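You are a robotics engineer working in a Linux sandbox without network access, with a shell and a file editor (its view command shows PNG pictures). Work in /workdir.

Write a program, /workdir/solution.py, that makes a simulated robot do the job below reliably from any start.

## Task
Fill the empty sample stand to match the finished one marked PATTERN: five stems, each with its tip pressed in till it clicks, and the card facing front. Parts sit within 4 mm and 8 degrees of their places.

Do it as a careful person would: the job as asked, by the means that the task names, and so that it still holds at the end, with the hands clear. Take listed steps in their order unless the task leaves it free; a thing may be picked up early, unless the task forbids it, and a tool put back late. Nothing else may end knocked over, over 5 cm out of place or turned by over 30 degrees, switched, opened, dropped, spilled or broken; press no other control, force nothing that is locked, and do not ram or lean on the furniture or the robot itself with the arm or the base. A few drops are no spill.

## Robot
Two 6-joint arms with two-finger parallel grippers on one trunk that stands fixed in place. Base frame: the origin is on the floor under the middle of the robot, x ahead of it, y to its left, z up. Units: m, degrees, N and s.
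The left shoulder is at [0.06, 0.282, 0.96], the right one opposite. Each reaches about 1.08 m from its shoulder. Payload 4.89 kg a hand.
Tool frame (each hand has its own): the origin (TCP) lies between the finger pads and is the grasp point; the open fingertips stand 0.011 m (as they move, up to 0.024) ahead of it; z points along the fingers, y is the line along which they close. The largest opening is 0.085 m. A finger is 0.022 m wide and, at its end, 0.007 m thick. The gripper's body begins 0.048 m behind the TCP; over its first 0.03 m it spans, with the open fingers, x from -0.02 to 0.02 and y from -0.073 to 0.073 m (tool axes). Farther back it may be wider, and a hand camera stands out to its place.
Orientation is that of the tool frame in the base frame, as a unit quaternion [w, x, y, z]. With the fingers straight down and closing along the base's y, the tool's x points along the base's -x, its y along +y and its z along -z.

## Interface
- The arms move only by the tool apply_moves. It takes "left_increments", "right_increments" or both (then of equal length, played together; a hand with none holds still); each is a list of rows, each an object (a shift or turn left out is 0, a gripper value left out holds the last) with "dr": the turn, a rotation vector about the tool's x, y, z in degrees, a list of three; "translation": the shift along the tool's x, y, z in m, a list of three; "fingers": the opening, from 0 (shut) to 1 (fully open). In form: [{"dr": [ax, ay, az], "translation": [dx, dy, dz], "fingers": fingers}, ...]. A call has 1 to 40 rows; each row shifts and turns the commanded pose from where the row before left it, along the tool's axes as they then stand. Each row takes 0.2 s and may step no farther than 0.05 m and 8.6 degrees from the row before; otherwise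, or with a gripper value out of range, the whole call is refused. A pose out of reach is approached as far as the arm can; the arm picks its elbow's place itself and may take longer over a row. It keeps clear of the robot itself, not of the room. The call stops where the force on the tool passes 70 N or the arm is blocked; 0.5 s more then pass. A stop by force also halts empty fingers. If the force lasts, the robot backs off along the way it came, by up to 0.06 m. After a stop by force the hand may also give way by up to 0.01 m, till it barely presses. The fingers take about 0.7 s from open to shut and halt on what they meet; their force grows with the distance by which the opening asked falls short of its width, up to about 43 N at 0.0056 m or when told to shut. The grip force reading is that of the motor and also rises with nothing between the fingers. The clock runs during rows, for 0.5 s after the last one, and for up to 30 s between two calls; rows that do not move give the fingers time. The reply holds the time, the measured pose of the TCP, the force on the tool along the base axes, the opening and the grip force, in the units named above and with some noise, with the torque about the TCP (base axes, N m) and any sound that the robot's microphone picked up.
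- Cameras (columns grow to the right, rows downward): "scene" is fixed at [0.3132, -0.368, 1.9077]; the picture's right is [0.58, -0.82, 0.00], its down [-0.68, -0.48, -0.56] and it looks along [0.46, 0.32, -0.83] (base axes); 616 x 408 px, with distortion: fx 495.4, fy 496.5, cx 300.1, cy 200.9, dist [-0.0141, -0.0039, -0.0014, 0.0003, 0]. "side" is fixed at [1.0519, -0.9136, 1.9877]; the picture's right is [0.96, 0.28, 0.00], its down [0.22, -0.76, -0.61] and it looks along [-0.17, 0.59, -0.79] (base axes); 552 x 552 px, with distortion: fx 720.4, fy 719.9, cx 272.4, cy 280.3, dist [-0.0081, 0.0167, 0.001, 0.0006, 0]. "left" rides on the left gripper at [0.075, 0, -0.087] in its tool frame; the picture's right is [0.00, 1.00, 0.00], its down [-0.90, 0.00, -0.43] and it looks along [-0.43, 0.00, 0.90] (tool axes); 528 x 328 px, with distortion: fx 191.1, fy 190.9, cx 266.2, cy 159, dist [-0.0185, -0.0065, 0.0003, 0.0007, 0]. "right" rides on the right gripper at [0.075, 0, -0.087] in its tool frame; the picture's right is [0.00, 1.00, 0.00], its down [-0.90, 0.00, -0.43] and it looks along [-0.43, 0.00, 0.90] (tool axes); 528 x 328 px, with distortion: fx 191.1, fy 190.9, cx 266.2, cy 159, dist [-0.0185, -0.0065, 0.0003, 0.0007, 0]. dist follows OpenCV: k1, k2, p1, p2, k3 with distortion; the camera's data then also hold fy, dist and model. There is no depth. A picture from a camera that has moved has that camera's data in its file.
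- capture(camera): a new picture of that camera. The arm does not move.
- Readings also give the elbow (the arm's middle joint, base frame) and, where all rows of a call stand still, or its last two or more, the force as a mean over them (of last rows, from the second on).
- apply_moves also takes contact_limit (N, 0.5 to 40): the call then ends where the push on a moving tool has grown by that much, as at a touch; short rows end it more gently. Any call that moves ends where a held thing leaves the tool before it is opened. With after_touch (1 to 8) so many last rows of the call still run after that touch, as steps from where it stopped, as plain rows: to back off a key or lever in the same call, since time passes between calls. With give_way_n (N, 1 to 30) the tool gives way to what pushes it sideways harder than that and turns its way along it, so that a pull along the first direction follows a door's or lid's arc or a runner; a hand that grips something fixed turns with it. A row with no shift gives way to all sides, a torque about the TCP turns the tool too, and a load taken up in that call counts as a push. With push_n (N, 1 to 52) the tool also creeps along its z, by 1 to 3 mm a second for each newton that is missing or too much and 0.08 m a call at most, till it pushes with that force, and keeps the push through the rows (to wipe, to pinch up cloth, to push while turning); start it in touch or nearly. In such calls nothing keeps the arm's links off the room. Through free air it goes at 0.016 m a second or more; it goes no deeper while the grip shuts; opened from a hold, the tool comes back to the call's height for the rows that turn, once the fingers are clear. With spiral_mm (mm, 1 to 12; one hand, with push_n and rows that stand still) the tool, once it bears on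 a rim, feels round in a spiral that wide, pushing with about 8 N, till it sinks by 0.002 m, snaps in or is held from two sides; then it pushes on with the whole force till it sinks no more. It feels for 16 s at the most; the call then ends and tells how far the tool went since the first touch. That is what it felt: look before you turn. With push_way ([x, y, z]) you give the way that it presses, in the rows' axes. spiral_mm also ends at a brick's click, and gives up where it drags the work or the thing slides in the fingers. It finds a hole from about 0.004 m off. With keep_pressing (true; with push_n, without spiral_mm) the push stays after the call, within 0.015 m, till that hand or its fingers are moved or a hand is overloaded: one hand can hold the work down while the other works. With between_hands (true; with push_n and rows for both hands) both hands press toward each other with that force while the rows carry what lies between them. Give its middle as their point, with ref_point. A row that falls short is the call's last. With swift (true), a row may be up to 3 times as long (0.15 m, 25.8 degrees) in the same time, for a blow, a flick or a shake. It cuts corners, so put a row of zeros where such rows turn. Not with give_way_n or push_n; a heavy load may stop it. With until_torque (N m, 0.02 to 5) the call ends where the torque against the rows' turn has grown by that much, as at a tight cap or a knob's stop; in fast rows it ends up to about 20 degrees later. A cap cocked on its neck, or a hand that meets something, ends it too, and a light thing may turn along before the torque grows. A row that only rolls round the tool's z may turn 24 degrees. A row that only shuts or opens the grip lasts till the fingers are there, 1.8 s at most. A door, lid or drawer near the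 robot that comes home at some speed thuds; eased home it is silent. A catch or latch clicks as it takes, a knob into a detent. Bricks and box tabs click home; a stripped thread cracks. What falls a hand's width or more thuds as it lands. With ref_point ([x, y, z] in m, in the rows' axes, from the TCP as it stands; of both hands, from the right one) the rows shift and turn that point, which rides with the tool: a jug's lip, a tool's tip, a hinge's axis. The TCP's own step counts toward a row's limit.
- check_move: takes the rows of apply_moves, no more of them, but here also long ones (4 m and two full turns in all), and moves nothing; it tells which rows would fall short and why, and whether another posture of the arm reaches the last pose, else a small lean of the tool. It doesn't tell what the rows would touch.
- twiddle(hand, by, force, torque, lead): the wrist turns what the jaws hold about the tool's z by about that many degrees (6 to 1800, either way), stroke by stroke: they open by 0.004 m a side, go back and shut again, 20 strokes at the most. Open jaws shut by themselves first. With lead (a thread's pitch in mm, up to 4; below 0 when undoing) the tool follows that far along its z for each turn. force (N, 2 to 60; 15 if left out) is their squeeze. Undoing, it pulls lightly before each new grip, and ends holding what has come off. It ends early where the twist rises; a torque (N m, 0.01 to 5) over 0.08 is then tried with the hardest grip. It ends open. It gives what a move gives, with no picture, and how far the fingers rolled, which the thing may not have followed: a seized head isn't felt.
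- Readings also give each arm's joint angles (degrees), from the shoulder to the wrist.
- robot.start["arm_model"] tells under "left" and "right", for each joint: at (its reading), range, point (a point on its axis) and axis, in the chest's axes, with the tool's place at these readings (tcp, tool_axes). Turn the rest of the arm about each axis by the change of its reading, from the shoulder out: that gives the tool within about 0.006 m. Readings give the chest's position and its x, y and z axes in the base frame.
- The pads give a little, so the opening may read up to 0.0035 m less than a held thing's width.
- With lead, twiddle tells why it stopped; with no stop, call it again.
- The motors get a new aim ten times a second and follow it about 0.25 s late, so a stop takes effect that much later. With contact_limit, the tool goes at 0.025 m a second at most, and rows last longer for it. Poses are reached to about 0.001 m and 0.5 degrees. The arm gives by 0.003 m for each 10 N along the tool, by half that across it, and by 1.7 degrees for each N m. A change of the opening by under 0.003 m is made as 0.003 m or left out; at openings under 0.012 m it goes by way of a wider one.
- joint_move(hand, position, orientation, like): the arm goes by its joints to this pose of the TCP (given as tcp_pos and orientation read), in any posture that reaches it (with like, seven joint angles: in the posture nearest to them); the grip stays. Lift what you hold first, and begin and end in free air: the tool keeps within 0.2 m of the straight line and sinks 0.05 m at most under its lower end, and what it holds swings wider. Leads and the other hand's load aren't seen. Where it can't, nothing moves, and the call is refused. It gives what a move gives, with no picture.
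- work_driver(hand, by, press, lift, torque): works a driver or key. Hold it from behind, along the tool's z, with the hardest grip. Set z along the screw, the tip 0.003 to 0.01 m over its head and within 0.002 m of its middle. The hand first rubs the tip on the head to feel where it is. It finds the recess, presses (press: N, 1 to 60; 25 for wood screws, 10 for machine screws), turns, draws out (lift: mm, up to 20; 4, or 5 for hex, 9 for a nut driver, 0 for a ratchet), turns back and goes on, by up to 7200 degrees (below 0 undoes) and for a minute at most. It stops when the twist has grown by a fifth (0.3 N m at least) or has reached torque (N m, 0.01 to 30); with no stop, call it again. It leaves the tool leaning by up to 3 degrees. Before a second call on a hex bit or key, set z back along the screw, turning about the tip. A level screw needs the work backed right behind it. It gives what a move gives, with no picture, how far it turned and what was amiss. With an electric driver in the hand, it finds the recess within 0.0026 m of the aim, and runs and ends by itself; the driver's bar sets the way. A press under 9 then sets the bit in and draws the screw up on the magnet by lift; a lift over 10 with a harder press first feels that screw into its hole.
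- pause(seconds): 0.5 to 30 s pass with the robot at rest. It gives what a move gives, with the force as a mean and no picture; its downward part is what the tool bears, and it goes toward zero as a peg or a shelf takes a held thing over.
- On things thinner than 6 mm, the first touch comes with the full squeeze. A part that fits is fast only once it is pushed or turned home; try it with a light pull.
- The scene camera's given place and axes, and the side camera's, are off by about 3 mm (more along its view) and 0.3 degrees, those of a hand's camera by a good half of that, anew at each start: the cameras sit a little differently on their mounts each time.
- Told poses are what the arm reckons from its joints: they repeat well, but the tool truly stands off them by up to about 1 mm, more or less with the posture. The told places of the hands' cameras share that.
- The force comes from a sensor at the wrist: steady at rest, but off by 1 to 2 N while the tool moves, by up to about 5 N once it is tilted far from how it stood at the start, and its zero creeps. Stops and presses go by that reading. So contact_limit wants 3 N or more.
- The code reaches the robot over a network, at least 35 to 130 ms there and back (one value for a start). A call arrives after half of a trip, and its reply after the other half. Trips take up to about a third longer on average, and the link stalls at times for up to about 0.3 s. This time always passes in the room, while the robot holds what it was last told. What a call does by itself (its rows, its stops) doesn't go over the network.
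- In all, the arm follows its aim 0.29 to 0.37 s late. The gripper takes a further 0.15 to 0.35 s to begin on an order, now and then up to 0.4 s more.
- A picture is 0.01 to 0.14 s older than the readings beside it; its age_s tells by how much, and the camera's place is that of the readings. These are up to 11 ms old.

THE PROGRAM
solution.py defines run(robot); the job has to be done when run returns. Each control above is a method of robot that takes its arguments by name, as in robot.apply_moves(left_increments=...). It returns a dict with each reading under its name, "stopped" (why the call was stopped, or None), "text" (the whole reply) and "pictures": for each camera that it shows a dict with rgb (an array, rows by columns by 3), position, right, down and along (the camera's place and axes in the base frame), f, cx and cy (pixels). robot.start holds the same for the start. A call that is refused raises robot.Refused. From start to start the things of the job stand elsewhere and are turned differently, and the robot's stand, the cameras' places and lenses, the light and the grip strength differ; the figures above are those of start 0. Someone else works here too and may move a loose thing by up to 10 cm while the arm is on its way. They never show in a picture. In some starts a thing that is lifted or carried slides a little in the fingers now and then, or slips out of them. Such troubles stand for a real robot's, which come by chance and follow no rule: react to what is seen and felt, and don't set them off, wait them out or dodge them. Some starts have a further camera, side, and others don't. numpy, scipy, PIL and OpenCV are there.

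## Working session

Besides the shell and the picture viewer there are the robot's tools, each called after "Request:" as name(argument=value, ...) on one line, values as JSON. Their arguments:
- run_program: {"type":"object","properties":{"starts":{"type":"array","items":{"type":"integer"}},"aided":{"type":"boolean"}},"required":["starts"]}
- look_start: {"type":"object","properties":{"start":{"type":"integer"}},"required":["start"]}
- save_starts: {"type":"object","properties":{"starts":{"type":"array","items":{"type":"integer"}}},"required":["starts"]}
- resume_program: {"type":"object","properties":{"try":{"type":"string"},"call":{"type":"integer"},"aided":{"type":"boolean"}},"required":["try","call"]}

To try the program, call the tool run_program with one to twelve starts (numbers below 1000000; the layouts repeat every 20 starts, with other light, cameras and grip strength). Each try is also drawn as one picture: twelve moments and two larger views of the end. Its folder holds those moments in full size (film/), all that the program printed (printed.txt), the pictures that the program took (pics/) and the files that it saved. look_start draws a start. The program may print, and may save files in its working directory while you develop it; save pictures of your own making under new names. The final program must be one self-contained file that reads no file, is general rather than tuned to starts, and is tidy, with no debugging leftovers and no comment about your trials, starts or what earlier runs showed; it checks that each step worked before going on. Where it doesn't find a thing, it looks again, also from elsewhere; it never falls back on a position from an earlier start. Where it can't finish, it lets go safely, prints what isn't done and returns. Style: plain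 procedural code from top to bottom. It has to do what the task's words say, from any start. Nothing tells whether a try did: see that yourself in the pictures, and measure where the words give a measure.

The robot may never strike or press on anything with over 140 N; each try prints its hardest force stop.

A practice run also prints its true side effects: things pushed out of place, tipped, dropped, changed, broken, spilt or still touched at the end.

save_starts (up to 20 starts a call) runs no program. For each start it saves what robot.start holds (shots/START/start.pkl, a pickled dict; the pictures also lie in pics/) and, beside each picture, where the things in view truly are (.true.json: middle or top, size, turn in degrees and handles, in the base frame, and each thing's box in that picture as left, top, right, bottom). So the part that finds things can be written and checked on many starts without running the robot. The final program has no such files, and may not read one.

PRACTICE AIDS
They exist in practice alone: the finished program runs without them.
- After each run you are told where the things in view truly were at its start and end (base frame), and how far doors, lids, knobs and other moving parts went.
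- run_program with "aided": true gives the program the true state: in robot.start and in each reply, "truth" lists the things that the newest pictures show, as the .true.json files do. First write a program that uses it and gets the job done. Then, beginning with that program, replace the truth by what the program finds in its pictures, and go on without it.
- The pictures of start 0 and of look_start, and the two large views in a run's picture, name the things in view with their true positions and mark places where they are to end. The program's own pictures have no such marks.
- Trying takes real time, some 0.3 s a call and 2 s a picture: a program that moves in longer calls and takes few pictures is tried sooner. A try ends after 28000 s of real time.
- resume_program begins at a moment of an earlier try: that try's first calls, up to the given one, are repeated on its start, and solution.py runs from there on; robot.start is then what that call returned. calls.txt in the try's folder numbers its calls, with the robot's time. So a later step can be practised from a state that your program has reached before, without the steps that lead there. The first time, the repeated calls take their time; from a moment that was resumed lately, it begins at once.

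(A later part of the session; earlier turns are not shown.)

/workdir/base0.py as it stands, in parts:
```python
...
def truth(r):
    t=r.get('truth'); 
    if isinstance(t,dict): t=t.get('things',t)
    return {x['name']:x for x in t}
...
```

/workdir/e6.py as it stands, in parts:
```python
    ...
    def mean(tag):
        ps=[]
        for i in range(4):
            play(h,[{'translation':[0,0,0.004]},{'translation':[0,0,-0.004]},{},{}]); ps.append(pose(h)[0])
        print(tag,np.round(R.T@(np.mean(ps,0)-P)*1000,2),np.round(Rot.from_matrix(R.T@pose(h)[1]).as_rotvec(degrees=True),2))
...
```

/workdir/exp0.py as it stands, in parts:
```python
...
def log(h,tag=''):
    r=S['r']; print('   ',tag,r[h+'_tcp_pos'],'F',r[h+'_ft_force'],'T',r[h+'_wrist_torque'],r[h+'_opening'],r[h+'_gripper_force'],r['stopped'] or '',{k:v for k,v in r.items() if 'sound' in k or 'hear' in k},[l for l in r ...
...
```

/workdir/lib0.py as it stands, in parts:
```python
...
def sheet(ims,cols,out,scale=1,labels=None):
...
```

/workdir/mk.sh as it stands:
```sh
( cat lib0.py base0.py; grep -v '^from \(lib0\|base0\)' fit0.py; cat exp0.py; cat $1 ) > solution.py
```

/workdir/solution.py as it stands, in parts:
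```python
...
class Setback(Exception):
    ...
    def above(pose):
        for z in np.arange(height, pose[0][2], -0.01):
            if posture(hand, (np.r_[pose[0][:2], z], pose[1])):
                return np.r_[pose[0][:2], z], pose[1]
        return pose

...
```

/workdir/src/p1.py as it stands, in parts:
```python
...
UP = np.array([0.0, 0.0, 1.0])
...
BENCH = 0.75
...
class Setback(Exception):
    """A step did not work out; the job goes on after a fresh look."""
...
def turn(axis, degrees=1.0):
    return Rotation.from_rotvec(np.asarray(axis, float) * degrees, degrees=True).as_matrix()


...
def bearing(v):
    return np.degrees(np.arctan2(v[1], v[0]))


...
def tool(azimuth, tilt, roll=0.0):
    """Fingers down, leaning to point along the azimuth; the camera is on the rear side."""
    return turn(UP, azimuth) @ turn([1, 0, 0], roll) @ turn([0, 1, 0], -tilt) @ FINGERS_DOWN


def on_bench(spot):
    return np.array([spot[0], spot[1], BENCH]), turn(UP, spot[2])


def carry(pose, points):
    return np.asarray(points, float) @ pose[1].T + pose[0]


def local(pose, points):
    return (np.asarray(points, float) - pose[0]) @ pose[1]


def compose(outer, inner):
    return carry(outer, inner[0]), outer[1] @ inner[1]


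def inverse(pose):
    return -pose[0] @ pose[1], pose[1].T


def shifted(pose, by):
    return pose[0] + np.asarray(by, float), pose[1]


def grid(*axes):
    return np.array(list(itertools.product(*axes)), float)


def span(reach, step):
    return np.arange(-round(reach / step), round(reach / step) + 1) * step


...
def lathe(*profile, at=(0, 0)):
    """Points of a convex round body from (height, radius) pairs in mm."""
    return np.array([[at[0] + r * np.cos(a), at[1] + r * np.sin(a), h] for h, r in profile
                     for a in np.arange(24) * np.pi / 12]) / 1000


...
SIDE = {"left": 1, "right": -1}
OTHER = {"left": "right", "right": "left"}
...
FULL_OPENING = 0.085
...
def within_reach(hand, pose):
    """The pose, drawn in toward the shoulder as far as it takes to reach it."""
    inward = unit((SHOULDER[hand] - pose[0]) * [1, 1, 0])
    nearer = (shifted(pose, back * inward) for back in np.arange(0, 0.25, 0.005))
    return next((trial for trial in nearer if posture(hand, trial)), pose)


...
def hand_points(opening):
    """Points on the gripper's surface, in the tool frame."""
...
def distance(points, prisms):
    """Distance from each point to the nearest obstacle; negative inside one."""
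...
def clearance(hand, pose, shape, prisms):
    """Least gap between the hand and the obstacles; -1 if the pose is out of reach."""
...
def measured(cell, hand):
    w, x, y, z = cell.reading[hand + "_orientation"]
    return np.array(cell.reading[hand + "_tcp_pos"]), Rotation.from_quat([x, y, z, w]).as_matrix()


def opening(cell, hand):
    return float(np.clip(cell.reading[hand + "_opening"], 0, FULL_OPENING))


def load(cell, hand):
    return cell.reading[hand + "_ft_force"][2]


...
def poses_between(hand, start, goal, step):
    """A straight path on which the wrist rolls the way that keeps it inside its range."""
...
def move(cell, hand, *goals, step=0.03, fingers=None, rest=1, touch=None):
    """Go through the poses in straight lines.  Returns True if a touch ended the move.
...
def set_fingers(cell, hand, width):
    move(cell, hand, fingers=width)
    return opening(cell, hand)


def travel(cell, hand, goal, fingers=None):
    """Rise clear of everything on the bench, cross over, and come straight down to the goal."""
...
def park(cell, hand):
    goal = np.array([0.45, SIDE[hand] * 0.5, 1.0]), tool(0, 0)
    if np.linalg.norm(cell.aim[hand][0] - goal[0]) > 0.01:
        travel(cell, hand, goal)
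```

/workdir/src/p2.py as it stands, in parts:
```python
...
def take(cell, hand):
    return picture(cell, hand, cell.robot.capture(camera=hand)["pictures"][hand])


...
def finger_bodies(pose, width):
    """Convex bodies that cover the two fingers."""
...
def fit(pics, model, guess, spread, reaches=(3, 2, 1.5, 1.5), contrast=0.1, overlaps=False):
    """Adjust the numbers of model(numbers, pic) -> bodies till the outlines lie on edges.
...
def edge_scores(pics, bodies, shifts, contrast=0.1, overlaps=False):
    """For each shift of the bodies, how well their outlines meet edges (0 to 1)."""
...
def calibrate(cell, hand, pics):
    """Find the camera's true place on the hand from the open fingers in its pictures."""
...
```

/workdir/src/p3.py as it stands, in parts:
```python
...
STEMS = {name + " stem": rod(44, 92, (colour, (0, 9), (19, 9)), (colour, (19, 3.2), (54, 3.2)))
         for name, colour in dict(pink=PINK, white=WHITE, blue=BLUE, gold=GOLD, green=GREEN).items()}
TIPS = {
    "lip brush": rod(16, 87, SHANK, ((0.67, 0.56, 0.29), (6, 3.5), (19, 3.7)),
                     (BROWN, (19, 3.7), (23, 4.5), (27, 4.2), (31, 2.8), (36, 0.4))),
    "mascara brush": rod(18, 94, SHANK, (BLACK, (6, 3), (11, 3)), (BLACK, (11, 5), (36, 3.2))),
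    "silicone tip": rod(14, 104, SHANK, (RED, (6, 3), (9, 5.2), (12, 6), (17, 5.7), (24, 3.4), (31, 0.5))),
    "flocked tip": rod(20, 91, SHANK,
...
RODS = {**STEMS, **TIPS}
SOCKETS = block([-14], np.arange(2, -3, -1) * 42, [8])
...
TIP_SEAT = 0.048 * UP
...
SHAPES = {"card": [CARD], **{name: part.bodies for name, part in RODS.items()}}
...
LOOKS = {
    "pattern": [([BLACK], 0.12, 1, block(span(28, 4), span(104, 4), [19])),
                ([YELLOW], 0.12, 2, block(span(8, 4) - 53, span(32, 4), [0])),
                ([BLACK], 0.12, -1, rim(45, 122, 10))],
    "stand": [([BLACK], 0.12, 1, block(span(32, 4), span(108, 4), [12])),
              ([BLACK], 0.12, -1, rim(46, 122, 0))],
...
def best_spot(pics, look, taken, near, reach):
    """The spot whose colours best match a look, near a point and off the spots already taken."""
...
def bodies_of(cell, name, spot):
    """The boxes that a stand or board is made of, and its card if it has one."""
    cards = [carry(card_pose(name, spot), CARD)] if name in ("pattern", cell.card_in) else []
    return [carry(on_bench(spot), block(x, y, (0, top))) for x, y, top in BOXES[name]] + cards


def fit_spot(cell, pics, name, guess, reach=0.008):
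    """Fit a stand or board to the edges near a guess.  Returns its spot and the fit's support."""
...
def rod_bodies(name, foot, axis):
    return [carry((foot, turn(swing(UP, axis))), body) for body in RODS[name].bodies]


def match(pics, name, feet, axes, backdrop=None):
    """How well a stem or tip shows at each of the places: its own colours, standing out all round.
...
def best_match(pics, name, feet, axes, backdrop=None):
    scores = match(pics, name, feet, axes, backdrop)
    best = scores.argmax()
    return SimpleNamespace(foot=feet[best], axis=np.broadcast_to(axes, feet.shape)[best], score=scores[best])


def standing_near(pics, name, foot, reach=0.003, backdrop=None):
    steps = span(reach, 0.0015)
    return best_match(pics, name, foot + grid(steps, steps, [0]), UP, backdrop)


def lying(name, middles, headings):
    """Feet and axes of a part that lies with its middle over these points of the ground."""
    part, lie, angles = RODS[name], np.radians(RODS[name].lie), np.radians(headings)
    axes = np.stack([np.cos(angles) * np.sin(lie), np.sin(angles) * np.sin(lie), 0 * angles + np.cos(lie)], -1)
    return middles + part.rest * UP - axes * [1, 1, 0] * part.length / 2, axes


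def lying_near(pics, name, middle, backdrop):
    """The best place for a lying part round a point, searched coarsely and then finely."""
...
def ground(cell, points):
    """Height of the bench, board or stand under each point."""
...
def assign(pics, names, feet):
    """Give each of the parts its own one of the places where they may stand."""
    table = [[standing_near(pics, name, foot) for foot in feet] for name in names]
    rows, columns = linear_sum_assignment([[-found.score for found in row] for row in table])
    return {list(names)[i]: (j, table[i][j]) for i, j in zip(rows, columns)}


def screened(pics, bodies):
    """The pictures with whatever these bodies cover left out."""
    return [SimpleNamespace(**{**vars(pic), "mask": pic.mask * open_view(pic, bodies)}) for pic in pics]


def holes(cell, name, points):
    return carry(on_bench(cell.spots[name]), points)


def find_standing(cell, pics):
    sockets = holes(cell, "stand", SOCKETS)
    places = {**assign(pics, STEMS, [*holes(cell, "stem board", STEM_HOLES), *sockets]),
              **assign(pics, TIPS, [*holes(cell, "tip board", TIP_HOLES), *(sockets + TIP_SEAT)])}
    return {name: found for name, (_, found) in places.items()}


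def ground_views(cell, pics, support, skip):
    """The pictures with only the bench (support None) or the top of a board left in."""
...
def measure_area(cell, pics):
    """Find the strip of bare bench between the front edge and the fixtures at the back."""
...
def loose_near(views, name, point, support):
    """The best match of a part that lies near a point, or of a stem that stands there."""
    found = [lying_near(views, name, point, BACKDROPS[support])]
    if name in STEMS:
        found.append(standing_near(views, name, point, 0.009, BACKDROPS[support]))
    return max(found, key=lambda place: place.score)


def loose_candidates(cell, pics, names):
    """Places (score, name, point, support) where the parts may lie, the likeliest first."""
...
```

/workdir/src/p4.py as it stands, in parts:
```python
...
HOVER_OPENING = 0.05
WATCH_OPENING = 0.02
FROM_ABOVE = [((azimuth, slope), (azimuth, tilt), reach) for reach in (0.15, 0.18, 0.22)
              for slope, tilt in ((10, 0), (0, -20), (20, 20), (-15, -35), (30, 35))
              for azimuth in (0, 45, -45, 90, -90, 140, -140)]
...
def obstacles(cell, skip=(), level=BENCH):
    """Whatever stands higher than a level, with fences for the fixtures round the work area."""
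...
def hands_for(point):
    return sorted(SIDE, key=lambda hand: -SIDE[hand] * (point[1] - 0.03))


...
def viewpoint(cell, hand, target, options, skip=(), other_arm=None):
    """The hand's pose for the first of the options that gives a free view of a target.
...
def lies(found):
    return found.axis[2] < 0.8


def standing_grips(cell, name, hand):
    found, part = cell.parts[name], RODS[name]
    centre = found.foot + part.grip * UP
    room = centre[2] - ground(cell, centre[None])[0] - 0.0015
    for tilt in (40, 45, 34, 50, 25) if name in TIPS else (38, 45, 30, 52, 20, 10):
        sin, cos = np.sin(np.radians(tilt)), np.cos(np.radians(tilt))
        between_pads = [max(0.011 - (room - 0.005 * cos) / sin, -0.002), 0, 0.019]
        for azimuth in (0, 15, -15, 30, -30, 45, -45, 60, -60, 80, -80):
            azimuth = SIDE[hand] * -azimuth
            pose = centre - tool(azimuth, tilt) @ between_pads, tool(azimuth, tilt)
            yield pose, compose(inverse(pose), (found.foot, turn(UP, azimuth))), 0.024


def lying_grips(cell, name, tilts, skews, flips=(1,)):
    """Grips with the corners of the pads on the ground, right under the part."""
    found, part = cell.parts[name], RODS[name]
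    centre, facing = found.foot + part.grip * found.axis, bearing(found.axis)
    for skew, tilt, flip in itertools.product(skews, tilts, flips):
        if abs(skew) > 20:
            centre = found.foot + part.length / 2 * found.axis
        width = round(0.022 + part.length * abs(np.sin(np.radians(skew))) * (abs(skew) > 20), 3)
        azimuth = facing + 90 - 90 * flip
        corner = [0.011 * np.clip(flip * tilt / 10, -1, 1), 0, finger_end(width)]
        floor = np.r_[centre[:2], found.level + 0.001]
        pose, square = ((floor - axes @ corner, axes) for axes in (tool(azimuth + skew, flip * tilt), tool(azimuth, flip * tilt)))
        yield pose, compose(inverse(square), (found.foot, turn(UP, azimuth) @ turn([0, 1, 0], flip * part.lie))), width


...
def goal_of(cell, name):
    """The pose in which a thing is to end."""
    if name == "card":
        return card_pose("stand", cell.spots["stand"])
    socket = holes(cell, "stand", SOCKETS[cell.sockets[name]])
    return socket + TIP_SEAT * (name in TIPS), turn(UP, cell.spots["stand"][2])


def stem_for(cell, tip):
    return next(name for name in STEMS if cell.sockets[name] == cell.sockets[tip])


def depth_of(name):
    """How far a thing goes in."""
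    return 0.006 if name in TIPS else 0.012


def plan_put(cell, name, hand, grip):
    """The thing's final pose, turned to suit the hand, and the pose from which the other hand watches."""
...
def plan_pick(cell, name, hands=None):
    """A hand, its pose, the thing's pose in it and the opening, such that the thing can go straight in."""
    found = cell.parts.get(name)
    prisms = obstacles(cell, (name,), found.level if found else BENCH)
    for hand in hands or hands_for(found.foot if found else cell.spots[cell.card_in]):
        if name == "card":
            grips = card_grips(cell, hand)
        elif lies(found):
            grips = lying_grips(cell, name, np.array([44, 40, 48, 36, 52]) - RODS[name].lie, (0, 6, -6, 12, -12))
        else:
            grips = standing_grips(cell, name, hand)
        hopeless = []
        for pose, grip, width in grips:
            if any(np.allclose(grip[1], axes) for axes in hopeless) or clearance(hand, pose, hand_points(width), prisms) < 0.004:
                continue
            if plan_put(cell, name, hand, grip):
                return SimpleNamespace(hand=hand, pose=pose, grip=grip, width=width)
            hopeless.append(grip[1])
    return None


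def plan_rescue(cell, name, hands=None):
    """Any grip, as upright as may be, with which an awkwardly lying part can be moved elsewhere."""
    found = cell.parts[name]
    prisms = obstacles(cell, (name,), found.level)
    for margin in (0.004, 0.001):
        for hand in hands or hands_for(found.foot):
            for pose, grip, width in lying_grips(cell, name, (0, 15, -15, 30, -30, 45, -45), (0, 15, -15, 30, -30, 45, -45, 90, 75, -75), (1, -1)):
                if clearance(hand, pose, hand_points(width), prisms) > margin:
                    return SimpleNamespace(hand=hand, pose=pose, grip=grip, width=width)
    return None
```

```bash
cd /workdir && python3 - <<'E'
s=open('src/p4.py').read()
s=s.replace("    for margin in (0.004, 0.001):\n",'    for margin in (0.004, 0.001, -0.003) if cell.card_in == "stand" else (0.004, 0.001):\n')
open('src/p4.py','w').write(s)
s=open('src/p3.py').read()
s=s.replace("    return SimpleNamespace(foot=feet[best], axis=np.broadcast_to(axes, feet.shape)[best], score=scores[best])",
"    return SimpleNamespace(foot=feet[best], axis=np.broadcast_to(axes, feet.shape)[best], score=scores[best])")
open('src/p3.py','w').write(s)
s=open('src/p4.py').read()
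s=s.replace("found.level if found else BENCH","level_under(cell, found.foot + found.axis * 0.015) if found else BENCH")
s=s.replace("found.level + 0.001","level_under(cell, centre) + 0.001").replace("ground(cell, centre[None])[0]","level_under(cell, centre)")
s=s.replace("obstacles(cell, (name,), found.level)","obstacles(cell, (name,), level_under(cell, found.foot + found.axis * 0.015))")
s=s.replace('''def standing_grips''','''def level_under(cell, point):
    return ground(cell, point[None])[0]


def standing_grips''')
open('src/p4.py','w').write(s)
E
cat > src/p5.py <<'E'


# ---------------------------------------------------------------- looking round

SEEN = 0.3


def holds(cell, hand):
    return cell.held is not None and cell.held.hand == hand


def look_from(cell, hand, pose, fingers=FULL_OPENING):
    park(cell, OTHER[hand])
    if holds(cell, hand):
        pose, fingers = shifted(pose, 0.07 * UP), None
    travel(cell, hand, within_reach(hand, pose), fingers)
    return take(cell, hand)


def first_look(cell):
    """Calibrate the hands' cameras and find roughly where the stands and boards are."""
    pics = []
    for hand, ys in (("left", (0.08, 0.3)), ("right", (-0.16, -0.4))):
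        pics += [look_from(cell, hand, (np.array([0.58, y, 0.98]), tool(0, 15))) for y in ys]
        calibrate(cell, hand, pics[-2:])
    spots = {}
    for name, look in LOOKS.items():
        spots[name], score = best_spot(pics, look, spots.values(), (0.74, 0), 0.55)
        note("first", name, spots[name], score)
    back = max(spots["tip board"][0] + 0.04, spots["pattern"][0] + 0.005)
    cell.spots, cell.area = spots, (back - 0.21, back + 0.07, spots["tip board"][1] - 0.25, spots["pattern"][1] + 0.2)


def overview(cell):
    """Pictures of the whole work area, from in front and from above."""
    pics, back = [], cell.area[1]
    for hand, ys in (("left", (cell.spots["pattern"][1] + 0.02, cell.spots["stand"][1] + 0.06)),
                     ("right", cell.spots["tip board"][1] + np.array([0.09, -0.11]))):
        rows = [(back - 0.22, 0.91, 25), (back - 0.1, 0.92, 10 if back > 0.9 else 0)]
        for y in ys:
            pics += [look_from(cell, hand, (np.array([x, y, z]), tool(0, tilt))) for x, z, tilt in rows]
            rows.reverse()
    return pics


def update_spots(cell, pics):
    on_board = [name for name in STEMS if name not in cell.placed]
    for name, look in LOOKS.items():
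        spot, score = cell.spots[name], 0
        if {"tip board": cell.card_in == name, "stem board": len(on_board) > 0}.get(name, True):
            others = [other for key, other in cell.spots.items() if key != name]
            spot, score = best_spot(pics, look, others, spot, 0.13)
        nearest = sorted(pics, key=lambda pic: np.linalg.norm(pic.eye[:2] - spot[:2] + [0.08, 0]))[:3]
        cell.spots[name], support = fit_spot(cell, nearest, name, spot)
        note("spot", name, cell.spots[name], score, support)


def read_pattern(cell, pics):
    sockets = holes(cell, "pattern", SOCKETS)
    places = {**assign(pics, STEMS, sockets), **assign(pics, TIPS, sockets + TIP_SEAT)}
    note("pattern", [(name, index, found.score) for name, (index, found) in places.items()])
    cell.sockets = {name: index for name, (index, _) in places.items()}


def look_down_on(cell, point, options=FROM_ABOVE):
    """A picture of a point from close above it, or None if no hand can get there."""
    for hand in hands_for(point):
        pose = viewpoint(cell, hand, point, options)
        if pose and not holds(cell, hand):
            return look_from(cell, hand, pose, WATCH_OPENING)
    return None


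def lost(cell):
    return [name for name in RODS if name not in cell.parts and not (cell.held and cell.held.name == name)]


def find_loose(cell, pics, checked):
    """Look closely at the likeliest places for the parts that stand in no hole."""
    chances = {name: 3 for name in lost(cell)}
    for score, name, point, support in loose_candidates(cell, pics, lost(cell)):
        if name in cell.parts or not chances[name] or score < 0.12 or any(np.linalg.norm(point - p) < 0.02 for p in checked):
            continue
        chances[name] -= 1
        checked.append(point)
        pic = look_down_on(cell, point)
        if pic:
            views = ground_views(cell, [pic], support, None)
            matches = {other: loose_near(views, other, point, support) for other in lost(cell)}
            best = max(matches, key=lambda other: matches[other].score)
            note("loose", name, score, point, support, [(other, found.score) for other, found in matches.items()])
            if matches[best].score > SEEN:
                cell.parts[best] = matches[best]


def survey(cell):
    """Find everything afresh."""
    if not cell.spots:
        first_look(cell)
    pics = overview(cell)
    update_spots(cell, pics)
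    standing = find_standing(cell, pics)
    note("standing", [(name, found.score) for name, found in standing.items()])
    cell.parts = {name: found for name, found in standing.items() if found.score > SEEN and not (cell.held and cell.held.name == name)}
    if not cell.sockets:
        measure_area(cell, pics)
        read_pattern(cell, pics)
    cell.placed = {name for name, found in cell.parts.items() if np.linalg.norm(found.foot - goal_of(cell, name)[0]) < 0.01}
    front, back, right, left = cell.area
    checked = []
    for xs in ([], [back - 0.025], [front + 0.05, back - 0.13]):
        if lost(cell):
            points = grid(xs, np.arange(right + 0.08, left - 0.1, 0.16), [BENCH]) if xs else []
            pics += [pic for pic in (look_down_on(cell, point, FROM_ABOVE[-35:]) for point in points) if pic]
            find_loose(cell, pics, checked)


# ---------------------------------------------------------------- picking up

def sight_part(cell, pic, name):
    """Measure a part's place in a picture taken from right over it."""
    old, part = cell.parts[name], RODS[name]
    if lies(old):
        middle = old.foot + old.axis * part.length / 2
        middle[2] = level_under(cell, middle)
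        found = lying_near([pic], name, middle, None)
    else:
        found = standing_near([pic], name, old.foot, 0.009)
    centre = found.foot + found.axis * part.length / 2

    def placed(numbers):
        axis = turn(UP, numbers[2]) @ found.axis
        return centre + [*numbers[:2], 0] - axis * part.length / 2, axis

    numbers, support = fit([pic], lambda n, _: rod_bodies(name, *placed(n)), np.zeros(3), (0.001, 0.001, 3), (2, 1.5, 1.5))
    note("sight", name, found.score, support, numbers * [1000, 1000, 1], (placed(numbers)[0] - old.foot) * 1000)
    if found.score < 0.2:
        raise Setback(f"the {name} is no longer where it was")
    found.foot, found.axis = placed(numbers)
    cell.parts[name] = found


def sight_card(cell, pic):
    spot, support = fit_spot(cell, [pic], cell.card_in, cell.spots[cell.card_in], 0.005)
    note("sight card", support, spot - cell.spots[cell.card_in])
    if support < 0.2:
        raise Setback("the card is no longer where it was")
    cell.spots[cell.card_in] = spot


def approach(cell, name, planner):
    """Hover over a thing and look at it till the plan for gripping it holds good."""
    plan = planner(cell, name)
    for _ in range(3):
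        if plan is None:
            return None
        prisms = obstacles(cell)
        hover = next((shifted(plan.pose, rise * UP) for rise in (0.04, 0.06, 0.08, 0.1) if clearance(
            plan.hand, within_reach(plan.hand, shifted(plan.pose, rise * UP)), hand_points(HOVER_OPENING), prisms) > 0.008),
            shifted(plan.pose, 0.12 * UP))
        pic = look_from(cell, plan.hand, hover, max(HOVER_OPENING, plan.width))
        sight_card(cell, pic) if name == "card" else sight_part(cell, pic, name)
        old, plan = plan, planner(cell, name)
        if plan and plan.hand == old.hand and np.linalg.norm(plan.pose[0] - old.pose[0]) < 0.012 and np.trace(plan.pose[1].T @ old.pose[1]) > 2.93:
            return plan
    raise Setback(f"the {name} could not be made out clearly")


def feel_down(cell, hand, drop):
    """Lower the hand gently.  Returns True if it touched something on the way."""
    return move(cell, hand, shifted(cell.aim[hand], -drop * UP), step=0.002, touch=3.5)


def rise(cell, hand, by):
    move(cell, hand, shifted(cell.aim[hand], by * UP), step=0.005)


def pick(cell, name, plan):
    hand, lying_down = plan.hand, name != "card" and lies(cell.parts[name])
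    high = shifted(plan.pose, (cell.aim[hand][0][2] - plan.pose[0][2]) * UP)
    move(cell, hand, within_reach(hand, high), fingers=plan.width, rest=2)
    down = [within_reach(hand, pose) for pose in poses_between(hand, high, shifted(plan.pose, 0.008 * UP), 0.01)]
    blocked = move(cell, hand, *down, step=0.005, touch=6)
    touched = blocked or feel_down(cell, hand, 0.013 if lying_down else 0.008)
    short = measured(cell, hand)[0][2] - plan.pose[0][2]
    note("pick", name, hand, touched, short * 1000)
    if short > 0.003:
        raise Setback(f"something is in the way of the {name}")
    if touched:
        rise(cell, hand, 0.0012)
    width = set_fingers(cell, hand, 0)
    note("width", width)
    if name != "card" and width < 0.003:
        set_fingers(cell, hand, plan.width)
        raise Setback(f"the fingers missed the {name}")
    cell.held = SimpleNamespace(name=name, hand=hand, grip=plan.grip, height=measured(cell, hand)[0][2])
    cell.parts.pop(name, None)
    if name == "card":
        cell.card_in = None
    rise(cell, hand, 0.025)


# ---------------------------------------------------------------- putting down

def release(cell, width):
    hand, cell.held = cell.held.hand, None
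    set_fingers(cell, hand, width)


def lay_down(cell, width=0.024):
    """Lay the held stem or tip on a free patch of the bench, turned so that it is easy to take again."""
    name, hand, grip = cell.held.name, cell.held.hand, cell.held.grip
    prisms, (front, back, right, left) = obstacles(cell), cell.area
    points = grid(np.arange(front + 0.06, back - 0.08, 0.02), np.arange(right + 0.1, left - 0.1, 0.02), [BENCH])
    room = np.minimum(distance(points, prisms), 0.06) - 0.03 * abs(points[:, 1] - cell.spots["stand"][1] + 0.12)
    lean = np.sign(cell.held.lean) * RODS[name].lie
    for point, facing in itertools.product(points[np.argsort(-room)[:12]], (-135, 135, -100, 100)):
        foot, axis = (value[0] for value in lying(name, point[None], np.array([facing])))
        pose = compose((foot, turn(UP, facing + 180 * (lean < 0)) @ turn([0, 1, 0], lean)), inverse(grip))
        if clearance(hand, pose, hand_points(width), prisms) > 0.008:
            cell.parts[name] = SimpleNamespace(foot=foot, axis=axis)
            if plan_pick(cell, name):
                break
    travel(cell, hand, shifted(pose, 0.025 * UP))
    feel_down(cell, hand, 0.03)
    rise(cell, hand, 0.001)
    release(cell, width)
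    rise(cell, hand, 0.02)
    cell.parts[name] = SimpleNamespace(foot=foot, axis=axis)


def nudged(pose, numbers):
    return pose[0] + numbers[:3], turn(numbers[3:6]) @ pose[1]


def sight_goal(cell, pics, goal):
    """Measure the held thing's goal in the two hands' pictures, and bring these into register there."""
    name = cell.held.name
    if name in TIPS:
        stem, steps = stem_for(cell, name), span(0.006, 0.001)
        found = best_match(pics, stem, goal[0] - TIP_SEAT + grid(steps, steps, span(0.001, 0.001)), UP)
        goal, score = (found.foot + TIP_SEAT, goal[1]), found.score
        bodies, spread = rod_bodies(stem, found.foot, UP), (0.5, 0.5, 0.01)
    else:
        old = cell.spots["stand"]
        spot, score = fit_spot(cell, pics, "stand", old, 0.004)
        goal = compose(on_bench(spot), compose(inverse(on_bench(old)), goal))
        cell.spots["stand"] = spot
        bodies, spread = bodies_of(cell, "stand", spot), (0.2, 0.2, 1)
        bodies += [carry(on_bench(spot), lathe((19.5, 10.5), at=socket[:2] * 1000)) for socket in SOCKETS] if name in STEMS else []
    bodies = [local(goal, body) for body in bodies]
    numbers, support = fit(pics, lambda n, pic: [carry(nudged(goal, n), body) + n[6:] * (pic is pics[1]) for body in bodies],
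                           np.zeros(9), (0.002, 0.002, 0.001, *spread, 0.001, 0.001, 0.001), (2.5, 2, 1.5, 1.5), 0.06, name in STEMS)
    note("goal", name, score, support, numbers[:3] * 1000, numbers[3:6], numbers[6:] * 1000)
    draw("goal", pics, lambda pic: [carry(nudged(goal, numbers), body) + numbers[6:] * (pic is pics[1]) for body in bodies], goal[0])
    if score < 0.15:
        raise Setback(f"the place for the {name} is no longer where it was")
    pics[1].eye = pics[1].eye - numbers[6:]
    return goal[0] + numbers[:3], turn(UP, numbers[5]) @ goal[1]


def sight_held(cell, pics):
    """Measure the held thing's pose in the two hands' pictures."""
    name, hand_pose = cell.held.name, pics[0].pose
    pose = compose(hand_pose, cell.held.grip)
    fingers = finger_bodies(hand_pose, opening(cell, cell.held.hand))
    side = np.sign(local(hand_pose, pics[1].eye)[1])
    near = [body for body in fingers if side * local(hand_pose, body)[:, 1].mean() > -0.002]
    pics = [pics[0], *screened(pics[1:], near)]
    pads_centre, closing = carry(hand_pose, [0, 0, 0.019]), hand_pose[1][:, 1]
    shifts = grid(span(0.005, 0.001), [0], span(0.006, 0.001)) @ tool(bearing(closing) - 90, 0).T
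    trials = []
    for angle in span(16, 4):
        swung = turn(closing, angle)
        trial = pads_centre + swung @ (pose[0] - pads_centre), swung @ pose[1]
        scores = edge_scores(pics, [carry(trial, body) for body in SHAPES[name]], shifts)
        if name in RODS:
            scores = scores * match(pics, name, trial[0] + shifts, trial[1][:, 2])
        trials.append((scores.max(), angle, shifted(trial, shifts[scores.argmax()])))
    score, angle, pose = max(trials)
    spread = (0.001, 0.001, 0.001, 2, 2, 1 if name == "card" else 0.01)
    numbers, support = fit(pics, lambda n, _: [carry(nudged(pose, n), body) for body in SHAPES[name]], np.zeros(6), spread, (2.5, 2, 1.5, 1.5))
    grip = compose(inverse(hand_pose), nudged(pose, numbers))
    note("held", name, score, angle, support, numbers[:3] * 1000, numbers[3:], (grip[0] - cell.held.grip[0]) * 1000)
    draw("held", pics, lambda pic: [carry(nudged(pose, numbers), body) for body in SHAPES[name]], pose[0])
    cell.held.grip = grip
    return nudged(pose, numbers)


def line_up(cell, goal):
    """Bring the held thing to hang just over its goal.  Returns the goal as it was measured."""
    hand, gap = cell.held.hand, depth_of(cell.held.name) + 0.004
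    for _ in range(5):
        pics = [take(cell, hand), take(cell, OTHER[hand])]
        goal = sight_goal(cell, pics, goal)
        correction = compose(shifted(goal, gap * UP), inverse(sight_held(cell, pics)))
        now = compose(pics[0].pose, cell.held.grip)
        error, lean = goal[0] + gap * UP - now[0], Rotation.from_matrix(correction[1]).magnitude()
        note("error", error * 1000, np.degrees(lean))
        if np.hypot(*error[:2]) < 0.0004 and abs(error[2]) < 0.002 and np.degrees(lean) < (0.6 if cell.held.name == "card" else 2):
            break
        aim = compose(correction, cell.aim[hand])
        move(cell, hand, shifted(aim, 0.004 * UP), aim, step=0.01, rest=2)
    return goal


def above_goal(cell, goal):
    """How far the held thing still is above its goal."""
    return compose(measured(cell, cell.held.hand), cell.held.grip)[0][2] - goal[0][2]


def lower_in(cell, goal):
    touched = feel_down(cell, cell.held.hand, above_goal(cell, goal) + 0.005)
    note("lower", touched, above_goal(cell, goal) * 1000)
    return above_goal(cell, goal) < 0.003


def press_in(cell, goal):
    """Press the held tip down in small steps.  Returns True once it has clicked."""
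    hand = cell.held.hand
    free = load(cell, hand)
    for _ in range(20):
        move(cell, hand, shifted(cell.aim[hand], -0.0012 * UP), rest=2)
        push, left = load(cell, hand) - free, above_goal(cell, goal)
        note("press", push, left * 1000, cell.reading.get("heard"))
        if "snap" in str(cell.reading.get("heard")):
            rise(cell, hand, max(0.0006 * push - 0.001, 0.001))
            return True
        if push > (9 if left > 0.0045 else 20) or left < -0.004:
            break
    return False


def put(cell):
    name, hand = cell.held.name, cell.held.hand
    plan = plan_put(cell, name, hand, cell.held.grip)
    if plan is None:
        raise Setback(f"the {name} can't be brought to its place as it is held")
    goal, view = plan
    park(cell, OTHER[hand])
    travel(cell, hand, compose(shifted(goal, (depth_of(name) + 0.015) * UP), inverse(cell.held.grip)))
    travel(cell, OTHER[hand], view, WATCH_OPENING)
    for _ in range(4):
        goal = line_up(cell, goal)
        start = cell.aim[hand]
        if press_in(cell, goal) if name in TIPS else lower_in(cell, goal):
            break
        move(cell, hand, start, step=0.003)
    else:
        raise Setback(f"the {name} would not go in")
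    release(cell, 0.022)
    cell.placed.add(name)
    if name == "card":
        cell.card_in = "stand"
    else:
        cell.parts[name] = SimpleNamespace(foot=goal[0], axis=UP)
    park(cell, OTHER[hand])


# ---------------------------------------------------------------- the job

def unfinished(cell):
    names = sorted(RODS, key=lambda name: (name in TIPS, cell.sockets.get(name, 0)))
    return [name for name in names if name not in cell.placed] + ["card"] * (cell.card_in != "stand")


def fetch(cell, name):
    """Take a thing ready for its place, first laying it elsewhere if need be.  False if there is no way yet."""
    plan = approach(cell, name, plan_pick)
    if plan is None and name != "card" and lies(cell.parts[name]):
        rescue = approach(cell, name, plan_rescue)
        if rescue:
            lean = (rescue.pose[1] @ rescue.grip[1])[2, 0]
            pick(cell, name, rescue)
            cell.held.lean = -lean
            lay_down(cell, rescue.width)
            plan = approach(cell, name, plan_pick)
    if plan:
        pick(cell, name, plan)
    return plan is not None


def withdraw(cell):
    for hand in sorted(SIDE, key=lambda hand: -cell.aim[hand][0][2]):
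        park(cell, hand)


def run(robot):
    cell = SimpleNamespace(robot=robot, reading=robot.start, aim={}, mounts={}, lens_shift={}, white={}, held=None,
                           area=(0.70, 0.77, -0.45, 0.45), spots={}, parts={}, sockets={}, placed=set(), card_in="tip board")
    for hand in SIDE:
        pose, raw = measured(cell, hand), robot.start["pictures"][hand]
        cell.aim[hand], cell.lens_shift[hand], cell.white[hand] = pose, np.zeros(3), np.float32([200] * 3)
        cell.mounts[hand] = local(pose, raw["position"]), np.array([raw["right"], raw["down"], raw["along"]]) @ pose[1]
    for _ in range(5):
        try:
            withdraw(cell)
            survey(cell)
            if cell.held:
                put(cell)
            if not unfinished(cell):
                break
            for name in unfinished(cell):
                ready = name == "card" or name in cell.parts and (name in STEMS or stem_for(cell, name) in cell.placed)
                if ready and fetch(cell, name):
                    put(cell)
        except (Setback, robot.Refused) as trouble:
            print("Setback:", trouble)
            note("SETBACK", trouble)
            if cell.held and cell.held.name != "card" and opening(cell, cell.held.hand) < 0.003:
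                cell.held = None
    withdraw(cell)
    print("Not done: " + ", ".join(unfinished(cell)) if unfinished(cell) else "The stand matches the pattern.")
E
cat > src/dev.py <<'E'


# ================= development wrapper
import pickle,time,traceback
NOTES=[]; SKETCH=[]
def _f(x):
    if isinstance(x,(float,np.floating)): return '%.3f'%x if abs(x)<1 else '%.1f'%x
    if isinstance(x,(list,tuple,np.ndarray)): return '['+' '.join(_f(v) for v in x)+']'
    return str(x)
def note(*a): NOTES.append('%d '%(len(REC.log)-1)+' '.join(_f(x) for x in a))
def draw(tag,pics,model,at): pass
class Rec:
    Refused=None
    def __init__(s,r):
        s.r=r; s.Refused=r.Refused; s.log=[]; s.truth={}; s.start=s.strip(r.start); s.log.append(('start',{},r.start))
    def strip(s,d):
        t=d.get('truth')
        if t:
            for x in (t.get('things') if isinstance(t,dict) else t): s.truth[x['name']]=x
        return {k:v for k,v in d.items() if k!='truth'}
    def __getattr__(s,n):
        def f(**k):
            try: d=getattr(s.r,n)(**k)
            except s.Refused as e:
                s.log.append((n,k,str(e))); raise
            s.log.append((n,k,d))
            if d.get('heard') and d['heard']!='snap': note('HEARD',d['heard'])
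            return s.strip(d)
        return f
_run=run
def run(robot):
    global REC
    REC=Rec(robot); t=time.time(); c=time.process_time()
    try: _run(REC)
    except Exception: note(traceback.format_exc()); raise
    finally:
        note('END real',time.time()-t,'cpu',time.process_time()-c,'sim',[d['time_s'] for n,k,d in REC.log if isinstance(d,dict) and 'time_s' in d][-1])
        if not getattr(robot,'replay',0): pickle.dump(REC.log,open('log.pkl','wb')); open('notes.txt','w').write('\n'.join(NOTES)+'\n')
E
echo 'cd /workdir; cat src/p1.py src/p2.py src/p3.py src/p4.py src/p5.py src/dev.py > solution.py; python3 -c "import ast;ast.parse(open(\"solution.py\").read())"; wc -l solution.py' > mk.sh; sh mk.sh
```

```text
1426 solution.py
```

Request:
run_program(starts=[122], aided=true)

```text
start 122: the program ran to its end; ended at 566 s after 344 calls; force stops 3, the hardest at 79 N; side effects: stem white is still touched; picture: runs/016_start122/film.png
truly, at the start (base frame, m): empty sample stand middle [0.699, -0.033, 0.765], turned -85.0 degrees; header card middle [0.706, -0.28, 0.808], turned -90.0 degrees; pink sample stem middle [0.553, 0.172, 0.784], turned -88.0 degrees; white sample stem middle [0.548, 0.311, 0.784], turned -88.0 degrees; blue sample stem middle [0.554, 0.126, 0.784], turned -88.0 degrees; gold sample stem middle [0.549, 0.264, 0.784], turned -88.0 degrees; green sample stem middle [0.551, 0.218, 0.784], turned -88.0 degrees; mascara brush middle [0.517, -0.076, 0.754], turned -149.0 degrees; silicone tip middle [0.631, -0.364, 0.773], turned -90.0 degrees; large flocked tip middle [0.631, -0.322, 0.774], turned -90.0 degrees; steel ball tip middle [0.631, -0.28, 0.771], turned -90.0 degrees; lip brush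 middle [0.686, -0.463, 0.754], turned -78.0 degrees; stem board middle [0.551, 0.218, 0.756], turned -88.0 degrees; pattern stand middle [0.69, 0.247, 0.803], turned -90.0 degrees; tip board middle [0.666, -0.28, 0.765], turned -90.0 degrees; right press trigger middle [0.798, 0.073, 0.785], slid to -0.0 (shut 0.0, open 0.003)
truly, at the end (base frame, m): empty sample stand middle [0.702, -0.035, 0.765], turned -86.0 degrees; header card middle [0.706, -0.28, 0.808], turned -90.0 degrees; pink sample stem middle [0.541, 0.181, 0.767], turned -120.0 degrees; white sample stem middle [0.442, 0.5, 0.98], turned -86.0 degrees; blue sample stem middle [0.554, 0.126, 0.784], turned -88.0 degrees; gold sample stem middle [0.549, 0.264, 0.784], turned -88.0 degrees; green sample stem middle [0.551, 0.218, 0.784], turned -88.0 degrees; mascara brush middle [0.517, -0.076, 0.754], turned -149.0 degrees; silicone tip middle [0.631, -0.364, 0.773], turned -90.0 degrees; large flocked tip middle [0.631, -0.322, 0.774], turned -90.0 degrees; steel ball tip middle [0.631, -0.28, 0.771], turned -90.0 degrees; lip brush middle [0.686, -0.463, 0.754], turned -78.0 degrees; tip tray middle [0.595, 0.619, 0.757], turned 0.0 degrees; mobile phone middle [0.6, 0.7, 0.754], turned -87.0 degrees; stem board middle [0.551, 0.218, 0.756], turned -88.0 degrees; tip board middle [0.666, -0.28, 0.765], turned -90.0 degrees
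truly, parts that move: right press trigger slides from 0 (shut) to 3 (open) mm: -0 at the start, -0 to -0 on the way, -0 at the end; staking pin slides from 0 (shut) to 6 (open) mm: -0 at the start, -0 to -0 on the way, -0 at the end
Setback: the left hand's move was cut short: stopped in row 3 (left hand): the force on the tool passed its limit at 79 N (the readings are from after the stop); the commanded pose is now the measured one
Setback: the left hand's move was cut short: stopped in row 4 (left hand): the force on the tool passed its limit at 72 N (the readings are from after the stop); the commanded pose is now the measured one
Setback: the left hand's move was cut short: stopped in row 8 (left hand): the held thing left the tool; the commanded pose is now the measured one
Setback: the left hand's move was cut short: stopped in row 7 (left hand): the held thing left the tool; the commanded pose is now the measured one
Setback: the left hand's move was cut short: stopped in row 4 (left hand): the force on the tool passed its limit at 72 N (the readings are from after the stop); the commanded pose is now the measured one
Not done: pink stem, white stem, blue stem, gold stem, green stem, mascara brush, silicone tip, flocked tip, steel ball tip, lip brush, card
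```

```bash
cd /workdir && wc -l src/*.py && cut -c1-260 runs/016_start122/notes.txt | head -70
```

```text
   19 src/c1.py
   22 src/c2.py
   38 src/dev.py
  290 src/p1.py
  201 src/p2.py
  306 src/p3.py
  178 src/p4.py
  413 src/p5.py
 1467 totalcut: runs/016_start122/notes.txt: No such file or directory
```

View /workdir/runs/016_start122/film.png

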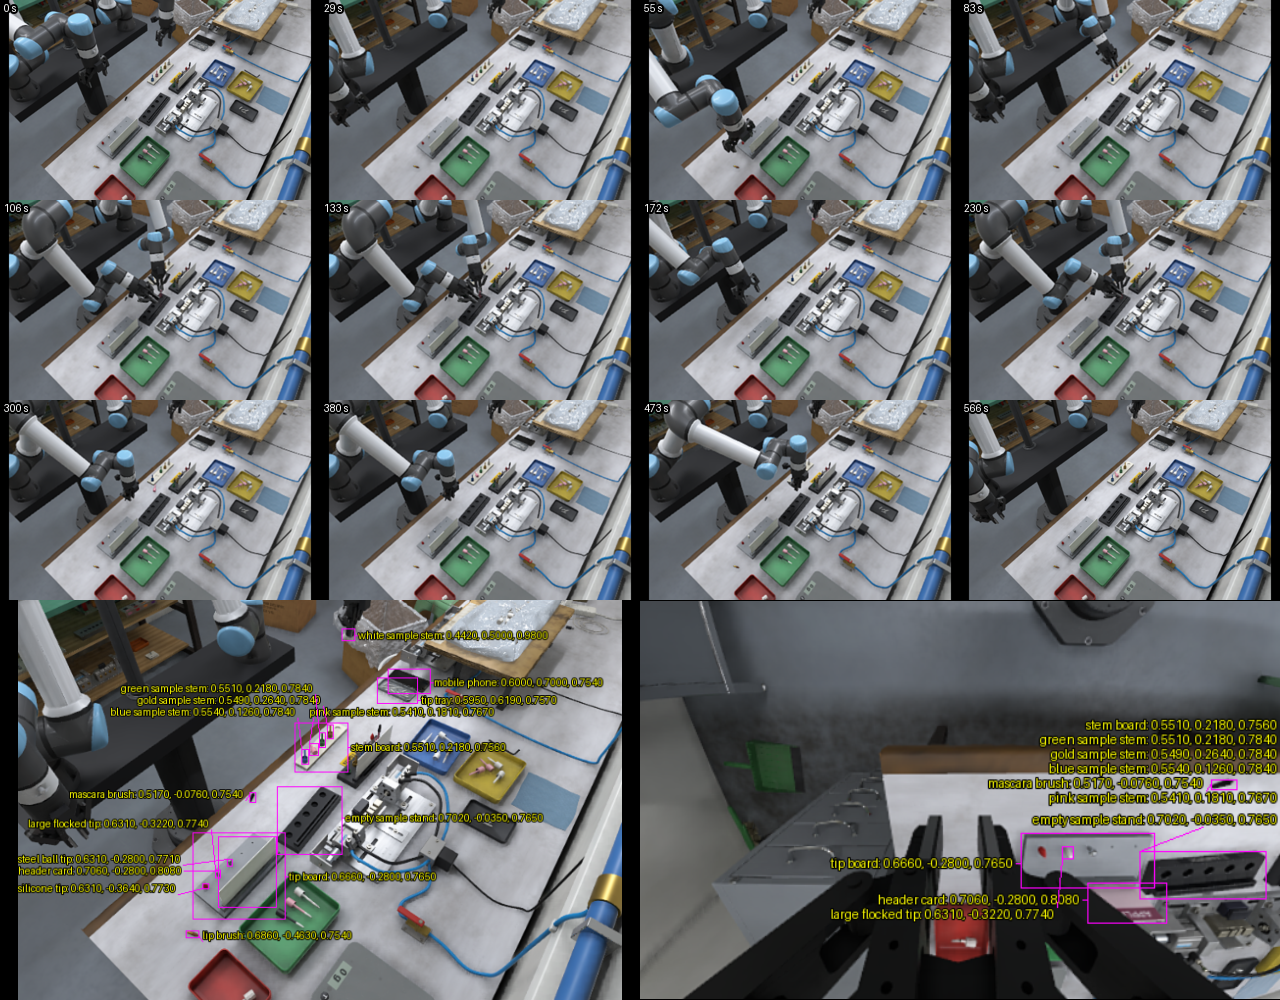

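```bash
cd /workdir && ls -la runs/016_start122/ | head -20; ls runs/016_start122/pics | wc -l; head -c 1500 runs/016_start122/calls.txt
```

```text
total 1772
drwxr-xr-x  4 agent agent    4096 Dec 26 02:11 .
drwxr-xr-x 35 agent agent    4096 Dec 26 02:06 ..
-rw-r--r--  1 agent agent    7448 Jan  1  1970 calls.txt
drwxr-xr-x  2 agent agent    4096 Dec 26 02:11 film
-rw-r--r--  1 agent agent 1707155 Jan  1  1970 film.png
drwxr-xr-x  2 agent agent   12288 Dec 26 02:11 pics
-rw-r--r--  1 agent agent    1052 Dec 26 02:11 printed.txt
-rw-r--r--  1 agent agent   67881 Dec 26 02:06 solution.py
336
1 3.3 s apply_moves
2 6.6 s apply_moves
3 10.9 s apply_moves
4 11.0 s capture
5 13.9 s apply_moves
6 14.0 s capture
7 17.1 s apply_moves
8 20.9 s apply_moves
9 21.0 s capture
10 24.1 s apply_moves
11 24.2 s capture
12 29.3 s apply_moves
13 32.6 s apply_moves
14 32.7 s capture
15 35.0 s apply_moves
16 35.1 s capture
17 38.2 s apply_moves
18 38.4 s capture
19 40.7 s apply_moves
20 40.8 s capture
21 45.5 s apply_moves
22 49.2 s apply_moves
23 49.3 s capture
24 51.8 s apply_moves
25 51.9 s capture
26 54.6 s apply_moves
27 54.7 s capture
28 57.0 s apply_moves
29 57.1 s capture
30 67.0 s apply_moves
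31 67.1 s capture
32 72.0 s apply_moves
33 72.1 s capture
34 77.1 s apply_moves
35 81.6 s apply_moves
36 81.7 s capture
37 83.1 s apply_moves
38 85.6 s apply_moves
39 87.3 s apply_moves
40 88.6 s apply_moves
41 90.5 s apply_moves
42 94.9 s apply_moves
43 100.0 s apply_moves
44 100.1 s capture
45 100.2 s capture
46 102.1 s apply_moves
47 102.2 s capture
48 102.3 s capture
49 104.1 s apply_moves
50 104.2 s capture
51 104.3 s capture
52 106.0 s apply_moves
53 106.1 s capture
54 106.2 s capture
55 107.9 s apply_moves
56 108.0 s capture
57 108.1 s capture
58 109.8 s apply_moves
59 111.7 s apply_moves
60 112.9 s apply_moves
61 113.0 s capture
62 113.1 s capture
63 114.9 s apply_moves
64 115.0 s capture
65 115.1 s capture
66 116.8 s apply_moves
67 116.9 s capture
68 117.0 s capture
69 118.8 s apply_moves
70 118.9 s capture
71 119.0 s capture
72 120.8 s apply_moves
73 120.9 s capture
74 121.0 s
```

```bash
cd /workdir && ls runs/016_start122/pics | sed -n '1,8p;30,36p'; python3 - <<'E'
from lib0 import *
import glob
fs=sorted(glob.glob('runs/016_start122/pics/*.png'))
print(fs[12:24])
ims=[cv2.imread(f)[...,::-1] for f in fs[14:20]]
sheet(ims,2,'v/a.png',1.3,[f[-14:] for f in fs[14:20]])
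E
```

```text
000_left.json
000_left.png
000_right.json
000_right.png
000_scene.json
000_scene.png
000_side.json
000_side.png
035_right.png
037_right.json
037_right.png
040_right.json
040_right.png
043_right.json
043_right.png
['runs/016_start122/pics/030_right.png', 'runs/016_start122/pics/032_right.png', 'runs/016_start122/pics/035_right.png', 'runs/016_start122/pics/037_right.png', 'runs/016_start122/pics/040_right.png', 'runs/016_start122/pics/043_right.png', 'runs/016_start122/pics/047_left.png', 'runs/016_start122/pics/059_left.png', 'runs/016_start122/pics/060_right.png', 'runs/016_start122/pics/062_left.png', 'runs/016_start122/pics/063_right.png', 'runs/016_start122/pics/065_left.png']
```

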